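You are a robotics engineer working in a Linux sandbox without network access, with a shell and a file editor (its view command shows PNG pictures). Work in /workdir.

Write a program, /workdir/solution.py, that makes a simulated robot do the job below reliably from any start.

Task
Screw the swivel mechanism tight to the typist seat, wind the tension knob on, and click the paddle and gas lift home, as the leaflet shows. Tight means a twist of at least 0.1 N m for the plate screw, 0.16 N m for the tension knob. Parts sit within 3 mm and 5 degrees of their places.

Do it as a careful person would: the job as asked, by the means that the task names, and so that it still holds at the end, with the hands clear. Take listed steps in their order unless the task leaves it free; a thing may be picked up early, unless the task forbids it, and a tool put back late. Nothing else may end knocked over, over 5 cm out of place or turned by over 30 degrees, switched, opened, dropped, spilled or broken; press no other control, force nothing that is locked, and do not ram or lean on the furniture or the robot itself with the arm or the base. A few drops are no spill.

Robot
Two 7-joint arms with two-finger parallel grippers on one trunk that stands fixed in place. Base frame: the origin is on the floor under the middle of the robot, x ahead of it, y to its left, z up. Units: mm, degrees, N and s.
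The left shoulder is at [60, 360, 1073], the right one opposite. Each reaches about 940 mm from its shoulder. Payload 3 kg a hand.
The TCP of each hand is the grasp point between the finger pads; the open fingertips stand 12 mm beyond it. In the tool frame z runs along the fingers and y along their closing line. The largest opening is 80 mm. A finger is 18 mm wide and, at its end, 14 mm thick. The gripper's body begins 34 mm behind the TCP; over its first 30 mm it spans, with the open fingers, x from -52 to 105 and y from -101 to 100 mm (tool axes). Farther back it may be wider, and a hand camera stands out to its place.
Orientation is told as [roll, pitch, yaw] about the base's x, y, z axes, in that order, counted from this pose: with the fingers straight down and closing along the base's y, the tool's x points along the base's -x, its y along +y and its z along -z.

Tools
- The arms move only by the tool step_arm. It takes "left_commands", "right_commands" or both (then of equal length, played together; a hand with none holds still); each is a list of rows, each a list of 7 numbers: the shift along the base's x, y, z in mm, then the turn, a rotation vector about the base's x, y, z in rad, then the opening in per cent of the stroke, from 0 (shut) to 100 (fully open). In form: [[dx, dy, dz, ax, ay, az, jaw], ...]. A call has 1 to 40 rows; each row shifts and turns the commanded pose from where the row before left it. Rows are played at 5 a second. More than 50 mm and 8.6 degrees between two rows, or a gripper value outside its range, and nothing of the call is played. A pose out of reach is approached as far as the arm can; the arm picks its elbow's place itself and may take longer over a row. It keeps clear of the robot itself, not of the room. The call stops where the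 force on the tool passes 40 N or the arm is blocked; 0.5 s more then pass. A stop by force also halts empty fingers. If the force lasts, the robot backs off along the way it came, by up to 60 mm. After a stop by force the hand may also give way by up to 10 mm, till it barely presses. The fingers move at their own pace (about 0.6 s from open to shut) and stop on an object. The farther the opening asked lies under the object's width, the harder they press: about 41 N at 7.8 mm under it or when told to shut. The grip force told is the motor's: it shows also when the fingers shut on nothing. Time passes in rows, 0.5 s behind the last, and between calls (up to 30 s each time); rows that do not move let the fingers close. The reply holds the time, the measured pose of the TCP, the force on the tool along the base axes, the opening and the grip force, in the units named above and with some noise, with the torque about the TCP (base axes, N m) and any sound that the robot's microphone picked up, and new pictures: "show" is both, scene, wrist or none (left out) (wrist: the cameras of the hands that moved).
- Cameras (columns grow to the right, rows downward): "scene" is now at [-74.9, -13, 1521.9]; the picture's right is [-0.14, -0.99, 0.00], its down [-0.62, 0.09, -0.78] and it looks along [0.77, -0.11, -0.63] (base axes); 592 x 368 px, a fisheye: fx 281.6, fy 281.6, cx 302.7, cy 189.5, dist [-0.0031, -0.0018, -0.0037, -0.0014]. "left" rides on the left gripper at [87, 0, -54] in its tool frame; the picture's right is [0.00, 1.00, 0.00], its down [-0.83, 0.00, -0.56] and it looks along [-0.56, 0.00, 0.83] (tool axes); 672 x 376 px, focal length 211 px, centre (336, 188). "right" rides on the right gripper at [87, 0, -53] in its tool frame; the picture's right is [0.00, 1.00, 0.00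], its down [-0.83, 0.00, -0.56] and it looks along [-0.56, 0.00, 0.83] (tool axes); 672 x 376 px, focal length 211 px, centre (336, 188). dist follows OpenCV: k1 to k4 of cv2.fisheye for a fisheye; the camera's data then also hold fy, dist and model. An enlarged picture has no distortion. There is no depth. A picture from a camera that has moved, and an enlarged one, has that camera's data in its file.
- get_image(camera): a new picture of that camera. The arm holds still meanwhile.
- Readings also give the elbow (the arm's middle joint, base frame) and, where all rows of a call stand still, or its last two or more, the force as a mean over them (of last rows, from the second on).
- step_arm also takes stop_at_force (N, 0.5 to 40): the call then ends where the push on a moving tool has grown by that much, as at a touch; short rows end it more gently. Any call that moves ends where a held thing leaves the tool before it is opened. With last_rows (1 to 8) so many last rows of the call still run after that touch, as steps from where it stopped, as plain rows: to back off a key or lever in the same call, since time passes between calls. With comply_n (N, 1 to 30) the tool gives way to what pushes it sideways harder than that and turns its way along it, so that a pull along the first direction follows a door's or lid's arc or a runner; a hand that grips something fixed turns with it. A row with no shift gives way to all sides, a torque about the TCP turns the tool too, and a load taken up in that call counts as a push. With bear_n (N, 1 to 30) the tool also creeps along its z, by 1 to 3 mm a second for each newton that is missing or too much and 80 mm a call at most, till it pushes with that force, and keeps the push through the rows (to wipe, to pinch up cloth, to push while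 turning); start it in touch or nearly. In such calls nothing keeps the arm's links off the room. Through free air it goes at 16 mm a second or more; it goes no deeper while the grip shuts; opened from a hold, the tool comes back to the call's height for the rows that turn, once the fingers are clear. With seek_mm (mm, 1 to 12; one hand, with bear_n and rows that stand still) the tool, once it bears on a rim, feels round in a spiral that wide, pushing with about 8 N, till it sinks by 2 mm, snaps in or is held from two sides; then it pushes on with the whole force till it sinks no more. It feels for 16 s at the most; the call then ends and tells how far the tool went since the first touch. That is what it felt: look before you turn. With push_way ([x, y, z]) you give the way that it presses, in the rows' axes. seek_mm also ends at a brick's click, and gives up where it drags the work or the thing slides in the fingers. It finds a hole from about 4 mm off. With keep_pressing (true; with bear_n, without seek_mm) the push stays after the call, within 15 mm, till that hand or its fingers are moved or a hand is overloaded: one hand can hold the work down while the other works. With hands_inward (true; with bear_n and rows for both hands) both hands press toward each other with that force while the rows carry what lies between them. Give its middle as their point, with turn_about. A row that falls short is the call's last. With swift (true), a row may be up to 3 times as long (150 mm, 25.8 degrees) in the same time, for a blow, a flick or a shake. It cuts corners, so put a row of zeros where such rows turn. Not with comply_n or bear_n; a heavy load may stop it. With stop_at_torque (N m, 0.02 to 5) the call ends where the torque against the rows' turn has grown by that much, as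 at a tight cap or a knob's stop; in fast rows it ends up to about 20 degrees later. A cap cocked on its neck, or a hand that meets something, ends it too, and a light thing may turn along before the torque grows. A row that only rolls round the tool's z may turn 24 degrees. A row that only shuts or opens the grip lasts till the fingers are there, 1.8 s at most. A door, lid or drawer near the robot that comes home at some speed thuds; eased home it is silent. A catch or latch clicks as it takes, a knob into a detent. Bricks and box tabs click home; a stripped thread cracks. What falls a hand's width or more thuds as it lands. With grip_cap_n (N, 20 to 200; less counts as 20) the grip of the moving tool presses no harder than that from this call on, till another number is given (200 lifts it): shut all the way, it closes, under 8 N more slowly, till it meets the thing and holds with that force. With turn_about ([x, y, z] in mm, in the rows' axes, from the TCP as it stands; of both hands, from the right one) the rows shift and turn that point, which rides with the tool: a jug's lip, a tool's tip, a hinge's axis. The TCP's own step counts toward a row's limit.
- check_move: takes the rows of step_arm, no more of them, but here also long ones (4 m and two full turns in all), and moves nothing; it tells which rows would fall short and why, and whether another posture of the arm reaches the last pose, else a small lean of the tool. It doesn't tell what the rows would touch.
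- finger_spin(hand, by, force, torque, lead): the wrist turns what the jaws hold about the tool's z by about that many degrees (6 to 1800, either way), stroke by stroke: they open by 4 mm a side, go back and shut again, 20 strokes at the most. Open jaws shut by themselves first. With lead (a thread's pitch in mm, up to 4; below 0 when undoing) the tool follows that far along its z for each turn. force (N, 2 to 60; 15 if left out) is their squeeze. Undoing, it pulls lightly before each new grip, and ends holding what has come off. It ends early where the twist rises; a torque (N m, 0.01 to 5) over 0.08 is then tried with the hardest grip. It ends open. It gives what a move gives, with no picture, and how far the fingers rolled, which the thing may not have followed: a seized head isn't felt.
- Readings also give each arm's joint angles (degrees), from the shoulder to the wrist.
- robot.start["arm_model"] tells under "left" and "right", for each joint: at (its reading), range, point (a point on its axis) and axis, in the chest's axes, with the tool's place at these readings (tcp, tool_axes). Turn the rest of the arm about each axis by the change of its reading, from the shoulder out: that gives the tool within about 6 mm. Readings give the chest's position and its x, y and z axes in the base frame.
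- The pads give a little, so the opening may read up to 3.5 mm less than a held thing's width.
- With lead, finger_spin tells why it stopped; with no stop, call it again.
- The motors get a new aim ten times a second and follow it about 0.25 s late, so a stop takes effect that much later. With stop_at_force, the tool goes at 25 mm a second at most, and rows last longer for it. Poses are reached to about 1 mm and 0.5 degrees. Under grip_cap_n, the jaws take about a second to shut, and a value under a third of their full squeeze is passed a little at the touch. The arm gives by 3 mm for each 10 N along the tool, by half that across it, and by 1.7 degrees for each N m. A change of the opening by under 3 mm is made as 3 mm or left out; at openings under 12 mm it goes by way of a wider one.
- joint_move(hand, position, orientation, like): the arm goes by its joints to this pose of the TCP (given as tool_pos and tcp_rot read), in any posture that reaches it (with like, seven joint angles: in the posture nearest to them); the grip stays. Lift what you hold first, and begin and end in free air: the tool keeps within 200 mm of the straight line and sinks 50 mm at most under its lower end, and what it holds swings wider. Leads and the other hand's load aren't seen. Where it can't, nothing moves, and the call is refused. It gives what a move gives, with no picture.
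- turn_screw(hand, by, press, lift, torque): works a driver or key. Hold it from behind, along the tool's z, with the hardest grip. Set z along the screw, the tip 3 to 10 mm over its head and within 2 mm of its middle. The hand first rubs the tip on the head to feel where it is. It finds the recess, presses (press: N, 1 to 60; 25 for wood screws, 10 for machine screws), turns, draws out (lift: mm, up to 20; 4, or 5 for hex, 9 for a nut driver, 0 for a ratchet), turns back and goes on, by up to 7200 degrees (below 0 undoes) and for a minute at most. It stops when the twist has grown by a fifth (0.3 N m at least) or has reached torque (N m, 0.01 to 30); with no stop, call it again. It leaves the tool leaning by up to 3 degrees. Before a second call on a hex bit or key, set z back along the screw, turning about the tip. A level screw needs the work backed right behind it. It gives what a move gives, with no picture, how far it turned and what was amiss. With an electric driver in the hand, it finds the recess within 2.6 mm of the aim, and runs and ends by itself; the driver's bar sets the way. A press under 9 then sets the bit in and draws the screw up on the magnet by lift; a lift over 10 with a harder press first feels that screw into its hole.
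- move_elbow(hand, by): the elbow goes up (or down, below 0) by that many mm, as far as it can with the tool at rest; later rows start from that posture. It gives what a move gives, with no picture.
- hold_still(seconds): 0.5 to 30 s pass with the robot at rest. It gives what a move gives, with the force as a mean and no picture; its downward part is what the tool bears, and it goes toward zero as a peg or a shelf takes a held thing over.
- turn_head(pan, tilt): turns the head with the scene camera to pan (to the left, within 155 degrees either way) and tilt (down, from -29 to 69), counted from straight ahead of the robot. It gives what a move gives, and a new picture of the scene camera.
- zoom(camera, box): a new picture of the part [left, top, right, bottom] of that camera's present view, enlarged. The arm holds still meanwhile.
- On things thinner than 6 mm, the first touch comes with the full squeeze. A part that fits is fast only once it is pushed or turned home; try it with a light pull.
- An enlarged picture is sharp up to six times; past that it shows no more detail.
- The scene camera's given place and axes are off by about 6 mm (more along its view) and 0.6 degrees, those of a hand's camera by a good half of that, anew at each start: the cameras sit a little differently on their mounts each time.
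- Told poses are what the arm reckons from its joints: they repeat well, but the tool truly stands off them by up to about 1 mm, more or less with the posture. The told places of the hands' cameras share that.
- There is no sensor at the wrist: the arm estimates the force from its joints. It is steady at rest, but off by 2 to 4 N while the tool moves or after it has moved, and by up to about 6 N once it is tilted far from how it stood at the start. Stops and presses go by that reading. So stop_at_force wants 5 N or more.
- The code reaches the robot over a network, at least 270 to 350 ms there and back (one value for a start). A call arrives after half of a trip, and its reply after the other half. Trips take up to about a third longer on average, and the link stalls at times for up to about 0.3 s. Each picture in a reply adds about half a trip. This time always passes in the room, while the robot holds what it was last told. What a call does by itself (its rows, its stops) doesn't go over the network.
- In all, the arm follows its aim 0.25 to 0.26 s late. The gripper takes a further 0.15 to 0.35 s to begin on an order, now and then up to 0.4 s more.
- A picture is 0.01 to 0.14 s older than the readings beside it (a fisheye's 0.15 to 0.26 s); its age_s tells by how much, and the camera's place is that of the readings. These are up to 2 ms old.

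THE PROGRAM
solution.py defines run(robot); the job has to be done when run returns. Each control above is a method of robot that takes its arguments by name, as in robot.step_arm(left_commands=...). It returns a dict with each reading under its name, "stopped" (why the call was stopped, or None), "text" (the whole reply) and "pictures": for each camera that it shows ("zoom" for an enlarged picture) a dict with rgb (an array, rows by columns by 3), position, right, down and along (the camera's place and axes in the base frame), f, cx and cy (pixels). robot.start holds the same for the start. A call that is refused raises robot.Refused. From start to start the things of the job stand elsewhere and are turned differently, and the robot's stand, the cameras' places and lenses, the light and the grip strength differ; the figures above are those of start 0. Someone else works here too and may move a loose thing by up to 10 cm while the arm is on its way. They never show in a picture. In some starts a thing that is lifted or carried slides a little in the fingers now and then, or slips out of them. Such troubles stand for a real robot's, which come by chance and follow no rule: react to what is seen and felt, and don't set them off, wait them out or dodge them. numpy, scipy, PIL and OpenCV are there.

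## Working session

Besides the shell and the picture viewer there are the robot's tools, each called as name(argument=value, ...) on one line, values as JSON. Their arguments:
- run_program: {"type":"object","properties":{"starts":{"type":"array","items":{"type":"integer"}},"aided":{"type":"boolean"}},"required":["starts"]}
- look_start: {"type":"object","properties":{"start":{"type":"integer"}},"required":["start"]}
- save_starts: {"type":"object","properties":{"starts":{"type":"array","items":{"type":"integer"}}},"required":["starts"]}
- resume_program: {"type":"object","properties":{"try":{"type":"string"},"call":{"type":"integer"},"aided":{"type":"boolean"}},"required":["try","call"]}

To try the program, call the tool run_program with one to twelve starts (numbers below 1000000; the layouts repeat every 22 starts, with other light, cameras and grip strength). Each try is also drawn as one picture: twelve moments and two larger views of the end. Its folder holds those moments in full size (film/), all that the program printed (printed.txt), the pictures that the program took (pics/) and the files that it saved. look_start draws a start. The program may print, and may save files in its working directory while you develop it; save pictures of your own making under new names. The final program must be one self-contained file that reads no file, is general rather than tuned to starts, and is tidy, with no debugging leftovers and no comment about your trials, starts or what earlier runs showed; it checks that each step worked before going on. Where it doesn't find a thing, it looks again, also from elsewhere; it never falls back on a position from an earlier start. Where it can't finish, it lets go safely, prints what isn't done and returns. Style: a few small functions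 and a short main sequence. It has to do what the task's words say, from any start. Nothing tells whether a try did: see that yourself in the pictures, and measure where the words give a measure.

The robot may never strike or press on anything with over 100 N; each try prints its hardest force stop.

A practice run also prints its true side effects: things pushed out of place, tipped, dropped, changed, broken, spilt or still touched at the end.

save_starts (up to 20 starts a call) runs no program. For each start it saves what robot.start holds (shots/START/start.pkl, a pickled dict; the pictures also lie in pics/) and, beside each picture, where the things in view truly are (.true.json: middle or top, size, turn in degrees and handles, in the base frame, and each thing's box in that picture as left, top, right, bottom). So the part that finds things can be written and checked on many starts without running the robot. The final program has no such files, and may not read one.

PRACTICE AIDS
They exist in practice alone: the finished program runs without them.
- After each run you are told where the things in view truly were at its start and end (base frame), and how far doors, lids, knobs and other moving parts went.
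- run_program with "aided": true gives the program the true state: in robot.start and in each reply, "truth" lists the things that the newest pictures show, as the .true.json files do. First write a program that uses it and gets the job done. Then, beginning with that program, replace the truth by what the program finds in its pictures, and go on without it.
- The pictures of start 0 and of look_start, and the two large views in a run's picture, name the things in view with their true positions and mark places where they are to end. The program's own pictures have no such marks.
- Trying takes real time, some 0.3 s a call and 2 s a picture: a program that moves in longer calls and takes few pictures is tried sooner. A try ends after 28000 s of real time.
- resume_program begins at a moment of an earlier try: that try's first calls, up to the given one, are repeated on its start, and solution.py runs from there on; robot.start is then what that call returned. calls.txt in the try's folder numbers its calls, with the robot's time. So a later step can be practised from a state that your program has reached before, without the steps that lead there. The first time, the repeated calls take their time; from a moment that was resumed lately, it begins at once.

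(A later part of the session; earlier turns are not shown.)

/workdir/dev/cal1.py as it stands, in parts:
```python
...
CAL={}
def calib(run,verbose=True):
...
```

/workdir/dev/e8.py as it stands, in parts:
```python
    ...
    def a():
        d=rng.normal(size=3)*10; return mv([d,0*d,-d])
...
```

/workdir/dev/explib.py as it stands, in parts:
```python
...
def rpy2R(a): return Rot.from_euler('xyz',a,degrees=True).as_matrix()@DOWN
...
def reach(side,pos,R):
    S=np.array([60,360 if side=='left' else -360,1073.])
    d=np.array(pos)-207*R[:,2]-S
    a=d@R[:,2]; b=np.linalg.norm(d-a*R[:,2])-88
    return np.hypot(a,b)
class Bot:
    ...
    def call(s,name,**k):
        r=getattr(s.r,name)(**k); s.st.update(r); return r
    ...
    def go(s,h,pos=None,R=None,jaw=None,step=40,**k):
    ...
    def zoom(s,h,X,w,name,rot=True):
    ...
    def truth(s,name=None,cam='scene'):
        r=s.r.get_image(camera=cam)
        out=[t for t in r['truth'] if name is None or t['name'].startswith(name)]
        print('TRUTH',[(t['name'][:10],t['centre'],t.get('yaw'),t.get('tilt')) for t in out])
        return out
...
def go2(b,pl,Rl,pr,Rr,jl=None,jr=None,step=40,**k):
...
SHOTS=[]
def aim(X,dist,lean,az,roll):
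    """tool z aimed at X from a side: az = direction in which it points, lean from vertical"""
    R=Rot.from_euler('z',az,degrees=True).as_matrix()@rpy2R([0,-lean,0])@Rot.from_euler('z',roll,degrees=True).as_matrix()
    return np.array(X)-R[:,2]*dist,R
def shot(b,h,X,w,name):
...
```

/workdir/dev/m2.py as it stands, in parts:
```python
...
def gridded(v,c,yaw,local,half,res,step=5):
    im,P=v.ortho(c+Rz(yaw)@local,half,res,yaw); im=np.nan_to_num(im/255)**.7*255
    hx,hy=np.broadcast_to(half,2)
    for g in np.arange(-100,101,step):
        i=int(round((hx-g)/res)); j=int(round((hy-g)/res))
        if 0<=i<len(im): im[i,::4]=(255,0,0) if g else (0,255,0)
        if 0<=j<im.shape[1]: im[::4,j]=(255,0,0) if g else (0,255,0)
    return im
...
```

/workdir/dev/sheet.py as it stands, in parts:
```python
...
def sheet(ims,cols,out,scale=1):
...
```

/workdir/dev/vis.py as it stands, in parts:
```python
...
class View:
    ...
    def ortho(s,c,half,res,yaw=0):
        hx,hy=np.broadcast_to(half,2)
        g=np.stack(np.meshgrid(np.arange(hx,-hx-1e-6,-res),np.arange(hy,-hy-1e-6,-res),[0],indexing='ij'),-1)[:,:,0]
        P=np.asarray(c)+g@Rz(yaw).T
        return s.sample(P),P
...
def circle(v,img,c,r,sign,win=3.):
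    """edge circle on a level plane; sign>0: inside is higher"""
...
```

run_program(starts=[1], aided=true)

```text
start 1: the program ran to its end; ended at 138 s after 75 calls; force stops 0; side effects: none; picture: runs/011_start1/film.png
truly, at the start (base frame, mm): typist seat middle [709.0, -17.0, 767.0], turned 2.0 degrees; swivel mechanism middle [671.0, 340.0, 770.0], turned 111.0 degrees; plate screw middle [540.0, -260.0, 744.0], turned -154.0 degrees; tension knob middle [911.0, 380.0, 754.0], turned 124.0 degrees; lever paddle middle [820.0, 344.0, 750.0], turned -84.0 degrees; short gas lift middle [540.0, -334.0, 765.0], turned 39.0 degrees; electric cross screwdriver middle [805.0, -263.0, 899.0], turned -90.0 degrees; way bar (green end pushed in: it drives in; red: o middle [800.0, -263.0, 848.0], slid to 5.0 (shut -5.0, open 5.0); cross screwdriver middle [805.0, -348.0, 841.0], turned -90.0 degrees
truly, at the end (base frame, mm): typist seat middle [709.0, -17.0, 767.0], turned 2.0 degrees; swivel mechanism middle [671.0, 340.0, 770.0], turned 111.0 degrees; plate screw middle [661.0, -338.0, 744.0], turned -180.0 degrees; plate screw middle [609.0, -425.0, 744.0], turned -109.0 degrees; plate screw middle [702.0, -294.0, 744.0], turned 171.0 degrees; plate screw middle [540.0, -260.0, 744.0], turned -154.0 degrees; tension knob middle [911.0, 380.0, 754.0], turned 124.0 degrees; lever paddle middle [820.0, 344.0, 750.0], turned -84.0 degrees; short gas lift middle [540.0, -334.0, 765.0], turned 39.0 degrees; cross screwdriver middle [805.0, -348.0, 841.0], turned -90.0 degrees; electric cross screwdriver middle [805.0, -263.0, 899.0], turned -90.0 degrees; electric cross screwdriver shaft middle [806.0, -263.0, 795.0], turned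 to -0.0 degrees (shut 0.0, open 360.0)
truly, parts that move: way bar (green end pushed in: it drives in; red: o slides from -5 (shut) to 5 (open) mm: 5 at the start, 5 to 5 on the way, 5 at the end; electric cross screwdriver shaft turns from 0 (shut) to 360 (open) degrees: -0 at the start, -0 to -0 on the way, -0 at the end
[ 0.5 -0.2  0.3]
random 10mm mean [ 0.27 -0.14  0.2 ] sd [0.29 0.3  0.32]
    [[-0.2, -0.3, 0.1], [0.2, -0.3, 0.4], [0.7, 0.6, 0.3], [0.2, -0.3, 0.4], [0.2, -0.4, 0.0], [0.1, -0.5, 0.1]]
from above 10 mean [ 0.19 -0.21  0.21] sd [0.3  0.16 0.3 ]
    [[0.1, -0.1, 0.4], [-0.2, -0.1, 0.4], [0.5, -0.1, 0.1], [0.2, -0.2, -0.2], [0.0, -0.1, 0.5], [0.8, -0.2, 0.4]]
from above slow mean [0.21 0.04 0.04] sd [0.11 0.21 0.28]
    [[0.2, 0.4, 0.3], [0.3, 0.3, 0.1], [0.3, 0.2, -0.2], [0.2, 0.1, 0.2], [0.1, 0.1, -0.2], [0.4, 0.0, -0.5]]
wait mean [ 0.23 -0.1  -0.17] sd [0.25 0.25 0.14]
    [[-0.3, -0.3, 0.1], [-0.1, -0.2, -0.2], [0.1, -0.5, -0.2], [0.4, 0.1, -0.4], [0.3, -0.2, -0.3], [0.4, -0.4, -0.1]]
wiggle mean [ 0.3  -0.16 -0.15] sd [0.24 0.22 0.28]
    [[0.1, -0.2, -0.6], [0.1, -0.3, -0.1], [0.5, 0.1, 0.0], [0.6, -0.1, 0.4], [0.1, -0.1, -0.4], [0.2, -0.2, -0.1]]
[[0.4, -0.4, -0.1], [0.4, -0.4, -0.1], [0.4, -0.4, -0.1], [0.4, -0.4, -0.1], [1.2, -0.4, -0.2], [1.2, -0.4, -0.1], [1.2, -0.4, -0.2], [1.2, -0.4, -0.2], [2.0, -0.7, 0.1], [2.0, -0.7, 0.2], [2.0, -0.7, 0.1], [2.0, -0.7, 0.1]]
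[[2.0, -0.7, 0.1], [2.0, -0.7, 0.1], [2.0, -0.7, 0.1], [2.0, -0.7, 0.1], [2.0, -0.7, 0.1], [1.0, -0.2, 0.3], [1.0, -0.3, 0.2], [1.0, -0.3, 0.2], [1.0, -0.3, 0.2], [1.1, -0.3, 0.3], [0.1, -0.3, 0.2], [0.2, -0.4, 0.1]]
```

```bash
cd /workdir; cat > dev/m3.py <<'E'
import sys; sys.path.insert(0,'dev')
from m2 import *
def tri(rays):
    A=sum(np.eye(3)-np.outer(d,d)/(d@d) for p,d in rays); B=sum((np.eye(3)-np.outer(d,d)/(d@d))@p for p,d in rays)
    return np.linalg.solve(A,B)
for run in ('009_start1','009_start2'):
    S=calib(run,False)
    V=[View(s['pic'],CAL[run,'right']) for s in S if s['name']=='strip']
    for c,r in [([x,-229.5,755],3.3) for x in (566,602,638,674)]+[([620,-345,772],14.5)]:
        c=np.array(c,float)
        for it in range(4):
            o=[(v,circle(v,v.rgb[...,0],c,r,-1,2.5 if r<5 else 5)) for v in V]
            o=[(v,x) for v,x in o if x is not None and x[2]<.25]
            if len(o)<2: break
            c=tri([(v.pos,x[0]-v.pos) for v,x in o])
        print(c.round(2),[(round(float(x[1]),2),(x[0]-c)[:2].round(1).tolist()) for v,x in o])
    if run=='009_start1':
        sheet([gridded(V[k],np.array([640,-290,z]),0,np.zeros(3),(140,120),.5,20) for k,z in ((0,755),(0,775),(3,800))],3,'my/a.png')
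E
python3 dev/m3.py
```

```text
[ 566.  -229.5  755. ] []
[ 601.63 -228.96  754.37] [(1.99, [0.3, -0.7])]
[ 638.  -229.5  755. ] [(2.15, [-0.4, -0.5])]
[ 671.95 -230.27  762.72] [(2.12, [0.5, 0.7]), (2.81, [-0.1, -0.6])]
[ 620. -345.  772.] [(14.96, [-4.1, 7.4])]
[ 566.65 -230.55  751.29] [(2.37, [0.3, -1.3]), (2.01, [-0.9, 0.6]), (2.24, [0.6, 0.8])]
[ 602.  -229.5  755. ] [(4.03, [0.3, -0.7])]
[ 639.12 -227.72  753.77] [(4.46, [-0.4, 0.5])]
[ 674.  -229.5  755. ] [(2.43, [2.4, -0.7])]
[ 620. -345.  772.] [(14.48, [-3.6, 8.1])]
```

View /workdir/my/a.png

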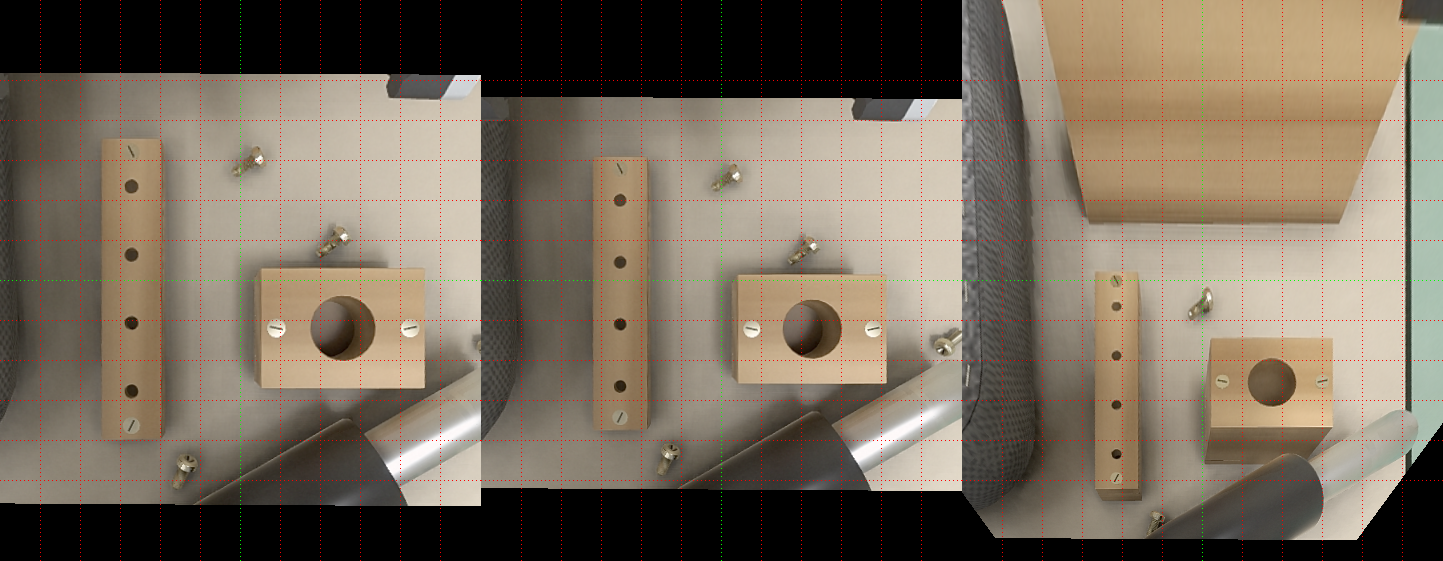

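```bash
cd /workdir; sed -i 's/\[x,-229.5,755\],3.3) for x in (566,602,638,674)\]+\[(\[620,-345,772\],14.5)/[x,-235.5,754],3.3) for x in (585,619,653,687)]+[([616,-336,775],14.5)/' dev/m3.py; sed -i 's/((0,755),(0,775),(3,800))/((2,740),(1,740),(3,740))/; s/\[640,-290,z\]/[700,-300,z]/; s/(140,120),.5/(200,140),.6/' dev/m3.py; python3 dev/m3.py
```

```text
[ 584.6  -235.66  756.17] [(3.39, [0.1, -0.0]), (3.44, [-0.1, -0.3]), (3.39, [0.1, -0.0]), (3.42, [-0.1, 0.3]), (3.35, [0.1, -0.0])]
[ 618.61 -235.66  756.13] [(3.4, [0.1, -0.1]), (3.4, [-0.1, -0.3]), (3.39, [0.1, -0.1]), (3.32, [-0.1, 0.3]), (3.44, [-0.0, 0.1])]
[ 652.56 -235.68  756.2 ] [(3.43, [0.1, -0.1]), (3.39, [0.0, -0.2]), (3.4, [0.0, -0.1]), (3.36, [-0.1, 0.3]), (3.41, [0.0, 0.0])]
[ 686.49 -235.69  756.21] [(3.44, [0.1, -0.1]), (3.44, [0.1, -0.2]), (3.36, [-0.0, -0.1]), (3.32, [-0.1, 0.3]), (3.4, [-0.0, 0.0])]
[ 615.68 -335.55  774.23] [(14.76, [0.1, -0.1]), (14.8, [-0.1, -0.3]), (14.76, [0.1, -0.0]), (14.72, [-0.2, 0.3]), (14.81, [0.0, 0.1])]
[ 585.33 -234.82  755.9 ] [(3.08, [-0.1, 0.0]), (3.25, [-0.3, 0.1]), (3.13, [0.3, -0.1]), (3.22, [0.1, -0.0]), (3.03, [0.0, 0.0])]
[ 619.4  -234.91  755.87] [(3.14, [-0.2, 0.1]), (3.14, [-0.1, 0.1]), (3.08, [0.3, -0.2]), (3.16, [0.1, -0.0]), (3.07, [-0.1, 0.1])]
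[ 653.46 -234.97  755.87] [(3.2, [-0.2, 0.1]), (3.18, [-0.1, 0.1]), (3.1, [0.3, -0.3]), (3.15, [0.2, 0.0]), (3.14, [-0.1, 0.1])]
[ 687.53 -234.99  755.85] [(3.23, [-0.1, 0.0]), (3.2, [-0.0, 0.0]), (3.11, [0.2, -0.3]), (3.16, [0.1, 0.1]), (3.23, [-0.1, 0.1])]
[ 616.26 -335.02  774.12] [(14.64, [-0.2, 0.1]), (14.48, [-0.2, 0.1]), (14.66, [0.3, -0.2]), (14.57, [0.1, 0.0]), (14.7, [-0.0, 0.1])]
```

View /workdir/my/a.png

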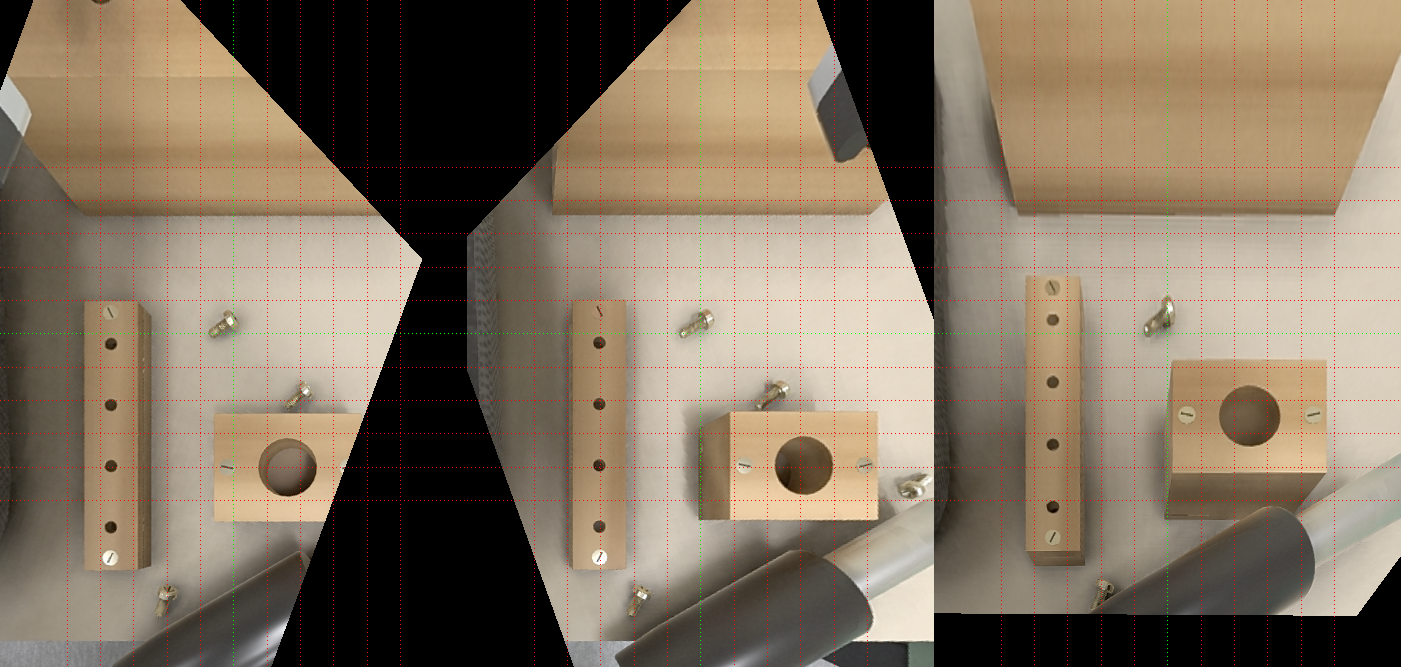

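```bash
cd /workdir; cat > dev/e9.py <<'E'
def down_view(X,height,yaw,lean=34):
    R=rpy2R([0,lean,yaw]); cam=np.array(X,float)+[0,0,height]
    return cam-R@[87,0,-54],R
def run(robot):
    b=Bot(robot)
    T=b.truth()
    c=np.array([t for t in T if t['name']=='typist seat'][0]['centre'])+[0,0,28]
    d=np.array([t for t in T if t['name']=='electric cross screwdriver'][0]['centre'])
    home={'left':[350,450,1150],'right':[350,-450,1150]}
    go2(b,home['left'],None,home['right'],None)
    r=b.call('turn_head',pan=0,tilt=42)
    SHOTS.append(dict(name='head',hand='scene',pic=r['pictures']['scene'],truth=r.get('truth')))
    for box in ([170,100,440,290],[150,120,290,260],[240,120,380,260],[330,120,470,260]):
        r=robot.zoom(camera='scene',box=box)
        SHOTS.append(dict(name='headzoom',hand='scene',pic=r['pictures']['zoom'],truth=r.get('truth')))
    for h in ('left','right'):
        S=np.array([60,360 if h=='left' else -360])
        az=np.degrees(np.arctan2(c[1]-S[1],c[0]-S[0]))
        for lean,daz,roll,dist in ((20,0,0,170),(20,0,80,170),(20,0,-80,170),(35,-40,-50,170),(35,40,50,170)):
            p,R=aim(c,dist,lean,az+daz,roll)
            b.go(h,p,R)
            shot(b,h,c,210,'seat')
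        if h=='left':
            spots=[(640,c[1]+300),(800,c[1]+300)]
        else:
            spots=[(d[0]-230,d[1]+200),(d[0]-220,d[1]-50),(d[0]-110,d[1]-50)]
        for x,y in spots:
            p,R=down_view([x,y,740],330,0,15)
            print(round(reach(h,p,R)),end=' ')
            b.go(h,p,R)
            if h=='left':
                shot(b,h,[x+30,y,740],330,'left')
            else:
                for dx,dy in ((-50,0),(50,0)): shot(b,h,[x+dx,y+dy,740],170,'right')
        b.go(h,home[h],rpy2R([0,0,0]))
E
sed -i "s/        print('TRUTH'/        if name: print('TRUTH'/" dev/explib.py
cat dev/explib.py dev/e9.py > solution.py
```

```text
(no output)
```

run_program(starts=[0,8,9], aided=true)

```text
start 0: the program ran to its end; ended at 73 s after 42 calls; force stops 0; side effects: none; picture: runs/012_start0/film.png
truly, at the start (base frame, mm): typist seat middle [781.0, -90.0, 767.0], turned -90.0 degrees; swivel mechanism middle [672.0, 225.0, 770.0], turned 93.0 degrees; plate screw middle [659.0, -526.0, 744.0], turned -157.0 degrees; plate screw middle [725.0, -443.0, 744.0], turned 134.0 degrees; plate screw middle [579.0, -351.0, 744.0], turned -137.0 degrees; plate screw middle [584.0, -174.0, 744.0], turned -163.0 degrees; tension knob middle [833.0, 153.0, 754.0], turned 145.0 degrees; lever paddle middle [816.0, 296.0, 750.0], turned -133.0 degrees; short gas lift middle [786.0, -383.0, 765.0], turned 2.0 degrees; electric cross screwdriver middle [855.0, -362.0, 899.0], turned -90.0 degrees
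truly, at the end (base frame, mm): typist seat middle [781.0, -90.0, 767.0], turned -90.0 degrees; swivel mechanism middle [672.0, 225.0, 770.0], turned 93.0 degrees; plate screw middle [659.0, -526.0, 744.0], turned -157.0 degrees; plate screw middle [725.0, -443.0, 744.0], turned 134.0 degrees; plate screw middle [579.0, -351.0, 744.0], turned -137.0 degrees; plate screw middle [584.0, -174.0, 744.0], turned -163.0 degrees; tension knob middle [833.0, 153.0, 754.0], turned 145.0 degrees; lever paddle middle [816.0, 296.0, 750.0], turned -133.0 degrees; short gas lift middle [786.0, -383.0, 765.0], turned 2.0 degrees
truly, parts that move: way bar (green end pushed in: it drives in; red: o slides from -5 (shut) to 5 (open) mm: 5 at the start, 5 to 5 on the way, 5 at the end; electric cross screwdriver shaft turns from 0 (shut) to 360 (open) degrees: -0 at the start, -0 to -0 on the way, -0 at the end
651 805 648 632 740

start 8: the program ran to its end; ended at 71 s after 42 calls; force stops 0; side effects: none; picture: runs/012_start8/film.png
truly, at the start (base frame, mm): typist seat middle [740.0, 69.0, 767.0], turned -84.0 degrees; swivel mechanism middle [629.0, 405.0, 770.0], turned 145.0 degrees; plate screw middle [555.0, -230.0, 744.0], turned -107.0 degrees; plate screw middle [743.0, -212.0, 744.0], turned 159.0 degrees; plate screw middle [533.0, -78.0, 744.0], turned -153.0 degrees; plate screw middle [726.0, -284.0, 744.0], turned 38.0 degrees; tension knob middle [878.0, 347.0, 754.0], turned 40.0 degrees; lever paddle middle [897.0, 431.0, 750.0], turned -10.0 degrees; short gas lift middle [583.0, -361.0, 765.0], turned -140.0 degrees; electric cross screwdriver middle [805.0, -213.0, 899.0], turned -90.0 degrees; cross screwdriver middle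 [805.0, -298.0, 841.0], turned -90.0 degrees; way bar (green end pushed in: it drives in; red: o middle [800.0, -213.0, 848.0], slid to 5.0 (shut -5.0, open 5.0); electric cross screwdriver shaft middle [806.0, -213.0, 795.0], turned to -0.0 degrees (shut 0.0, open 360.0)
truly, at the end (base frame, mm): typist seat middle [740.0, 69.0, 767.0], turned -84.0 degrees; swivel mechanism middle [629.0, 405.0, 770.0], turned 145.0 degrees; plate screw middle [555.0, -230.0, 744.0], turned -107.0 degrees; plate screw middle [743.0, -212.0, 744.0], turned 159.0 degrees; plate screw middle [533.0, -78.0, 744.0], turned -153.0 degrees; plate screw middle [726.0, -284.0, 744.0], turned 38.0 degrees; tension knob middle [878.0, 347.0, 754.0], turned 40.0 degrees; lever paddle middle [897.0, 431.0, 750.0], turned -10.0 degrees; short gas lift middle [583.0, -361.0, 765.0], turned -140.0 degrees
truly, parts that move: way bar (green end pushed in: it drives in; red: o slides from -5 (shut) to 5 (open) mm: 5 at the start, 5 to 5 on the way, 5 at the end; electric cross screwdriver shaft turns from 0 (shut) to 360 (open) degrees: -0 at the start, -0 to -0 on the way, -0 at the end
635 792 657 589 695

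start 9: the program ran to its end; ended at 71 s after 42 calls; force stops 0; side effects: none; picture: runs/012_start9/film.png
truly, at the start (base frame, mm): typist seat middle [752.0, 130.0, 767.0], turned 87.0 degrees; swivel mechanism middle [672.0, 451.0, 770.0], turned -2.0 degrees; plate screw middle [565.0, -295.0, 744.0], turned 76.0 degrees; plate screw middle [648.0, -80.0, 744.0], turned 93.0 degrees; plate screw middle [557.0, -166.0, 744.0], turned 176.0 degrees; plate screw middle [547.0, -245.0, 744.0], turned 158.0 degrees; tension knob middle [900.0, 351.0, 754.0], turned -94.0 degrees; lever paddle middle [904.0, 460.0, 750.0], turned 81.0 degrees; short gas lift middle [687.0, -305.0, 765.0], turned -116.0 degrees; electric cross screwdriver middle [805.0, -162.0, 899.0], turned -90.0 degrees; cross screwdriver middle [805.0, -247.0, 841.0], turned -90.0 degrees; way bar (green end pushed in: it drives in; red: o middle [800.0, -162.0, 848.0], slid to 5.0 (shut -5.0, open 5.0); electric cross screwdriver shaft middle [806.0, -162.0, 795.0], turned to -0.0 degrees (shut 0.0, open 360.0)
truly, at the end (base frame, mm): typist seat middle [752.0, 130.0, 767.0], turned 87.0 degrees; swivel mechanism middle [672.0, 451.0, 770.0], turned -2.0 degrees; plate screw middle [648.0, -80.0, 744.0], turned 93.0 degrees; plate screw middle [557.0, -166.0, 744.0], turned 176.0 degrees; tension knob middle [900.0, 351.0, 754.0], turned -94.0 degrees; lever paddle middle [904.0, 460.0, 750.0], turned 81.0 degrees; short gas lift middle [687.0, -305.0, 765.0], turned -116.0 degrees
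truly, parts that move: way bar (green end pushed in: it drives in; red: o slides from -5 (shut) to 5 (open) mm: 5 at the start, 5 to 5 on the way, 5 at the end; electric cross screwdriver shaft turns from 0 (shut) to 360 (open) degrees: -0 at the start, -0 to -0 on the way, -0 at the end
639 795 681 598 703
```

```bash
cd /workdir; python3 - <<'E'
import sys; sys.path.insert(0,'dev')
from m2 import *
ims=[];crops=[]
for st in (0,8,9):
    run=f'012_start{st}'
    S=calib(run,False)
    print({k:v.round(2).tolist() for k,v in CAL.items() if k[0]==run})
    v=View([s for s in S if s['name']=='headzoom'][0]['pic'])
    print(v.f,v.rgb.shape,[s['pic']['f'] for s in S if s['name']=='headzoom'])
    ims.append(np.nan_to_num(v.ortho([730,0,740],(300,720),2)[0]))
    scr={tuple(t['centre']) for s in S for t in s['truth'] if t['name']=='plate screw'}
    for p in scr:
        best=None
        for s in S:
            if s['name']!='right': continue
            v=View(s['pic'],CAL[run,'right']); im=v.ortho(p,20,.2)[0]
            if not np.isnan(im).any():
                d=np.linalg.norm((v.pos-p)[:2])
                if best is None or d<best[0]: best=(d,im)
        if best: crops.append(best[1])
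sheet(ims,2,'my/a.png'); sheet(crops,6,'my/b.png')
E
```

```text
{('012_start0', 'left'): [4.03, 2.86, -26.27, -0.02, -0.02, 0.29], ('012_start0', 'right'): [3.21, 3.25, -1.85, -0.28, -0.16, 0.32]}
541.0 (592, 592, 3) [541.0, 1032.4, 1135.8, 991.3]
{('012_start8', 'left'): [5.14, -8.07, 22.5, 0.01, 0.03, 0.5], ('012_start8', 'right'): [-0.42, 5.46, -27.54, 0.09, -0.12, 0.26]}
541.0 (592, 592, 3) [541.0, 1032.4, 1135.8, 991.3]
{('012_start9', 'left'): [-0.97, -8.11, 25.6, -0.11, -0.02, -0.04], ('012_start9', 'right'): [-1.04, 0.03, 7.83, -0.4, 0.61, -0.14]}
541.0 (592, 592, 3) [541.0, 1032.4, 1135.8, 991.3]
```

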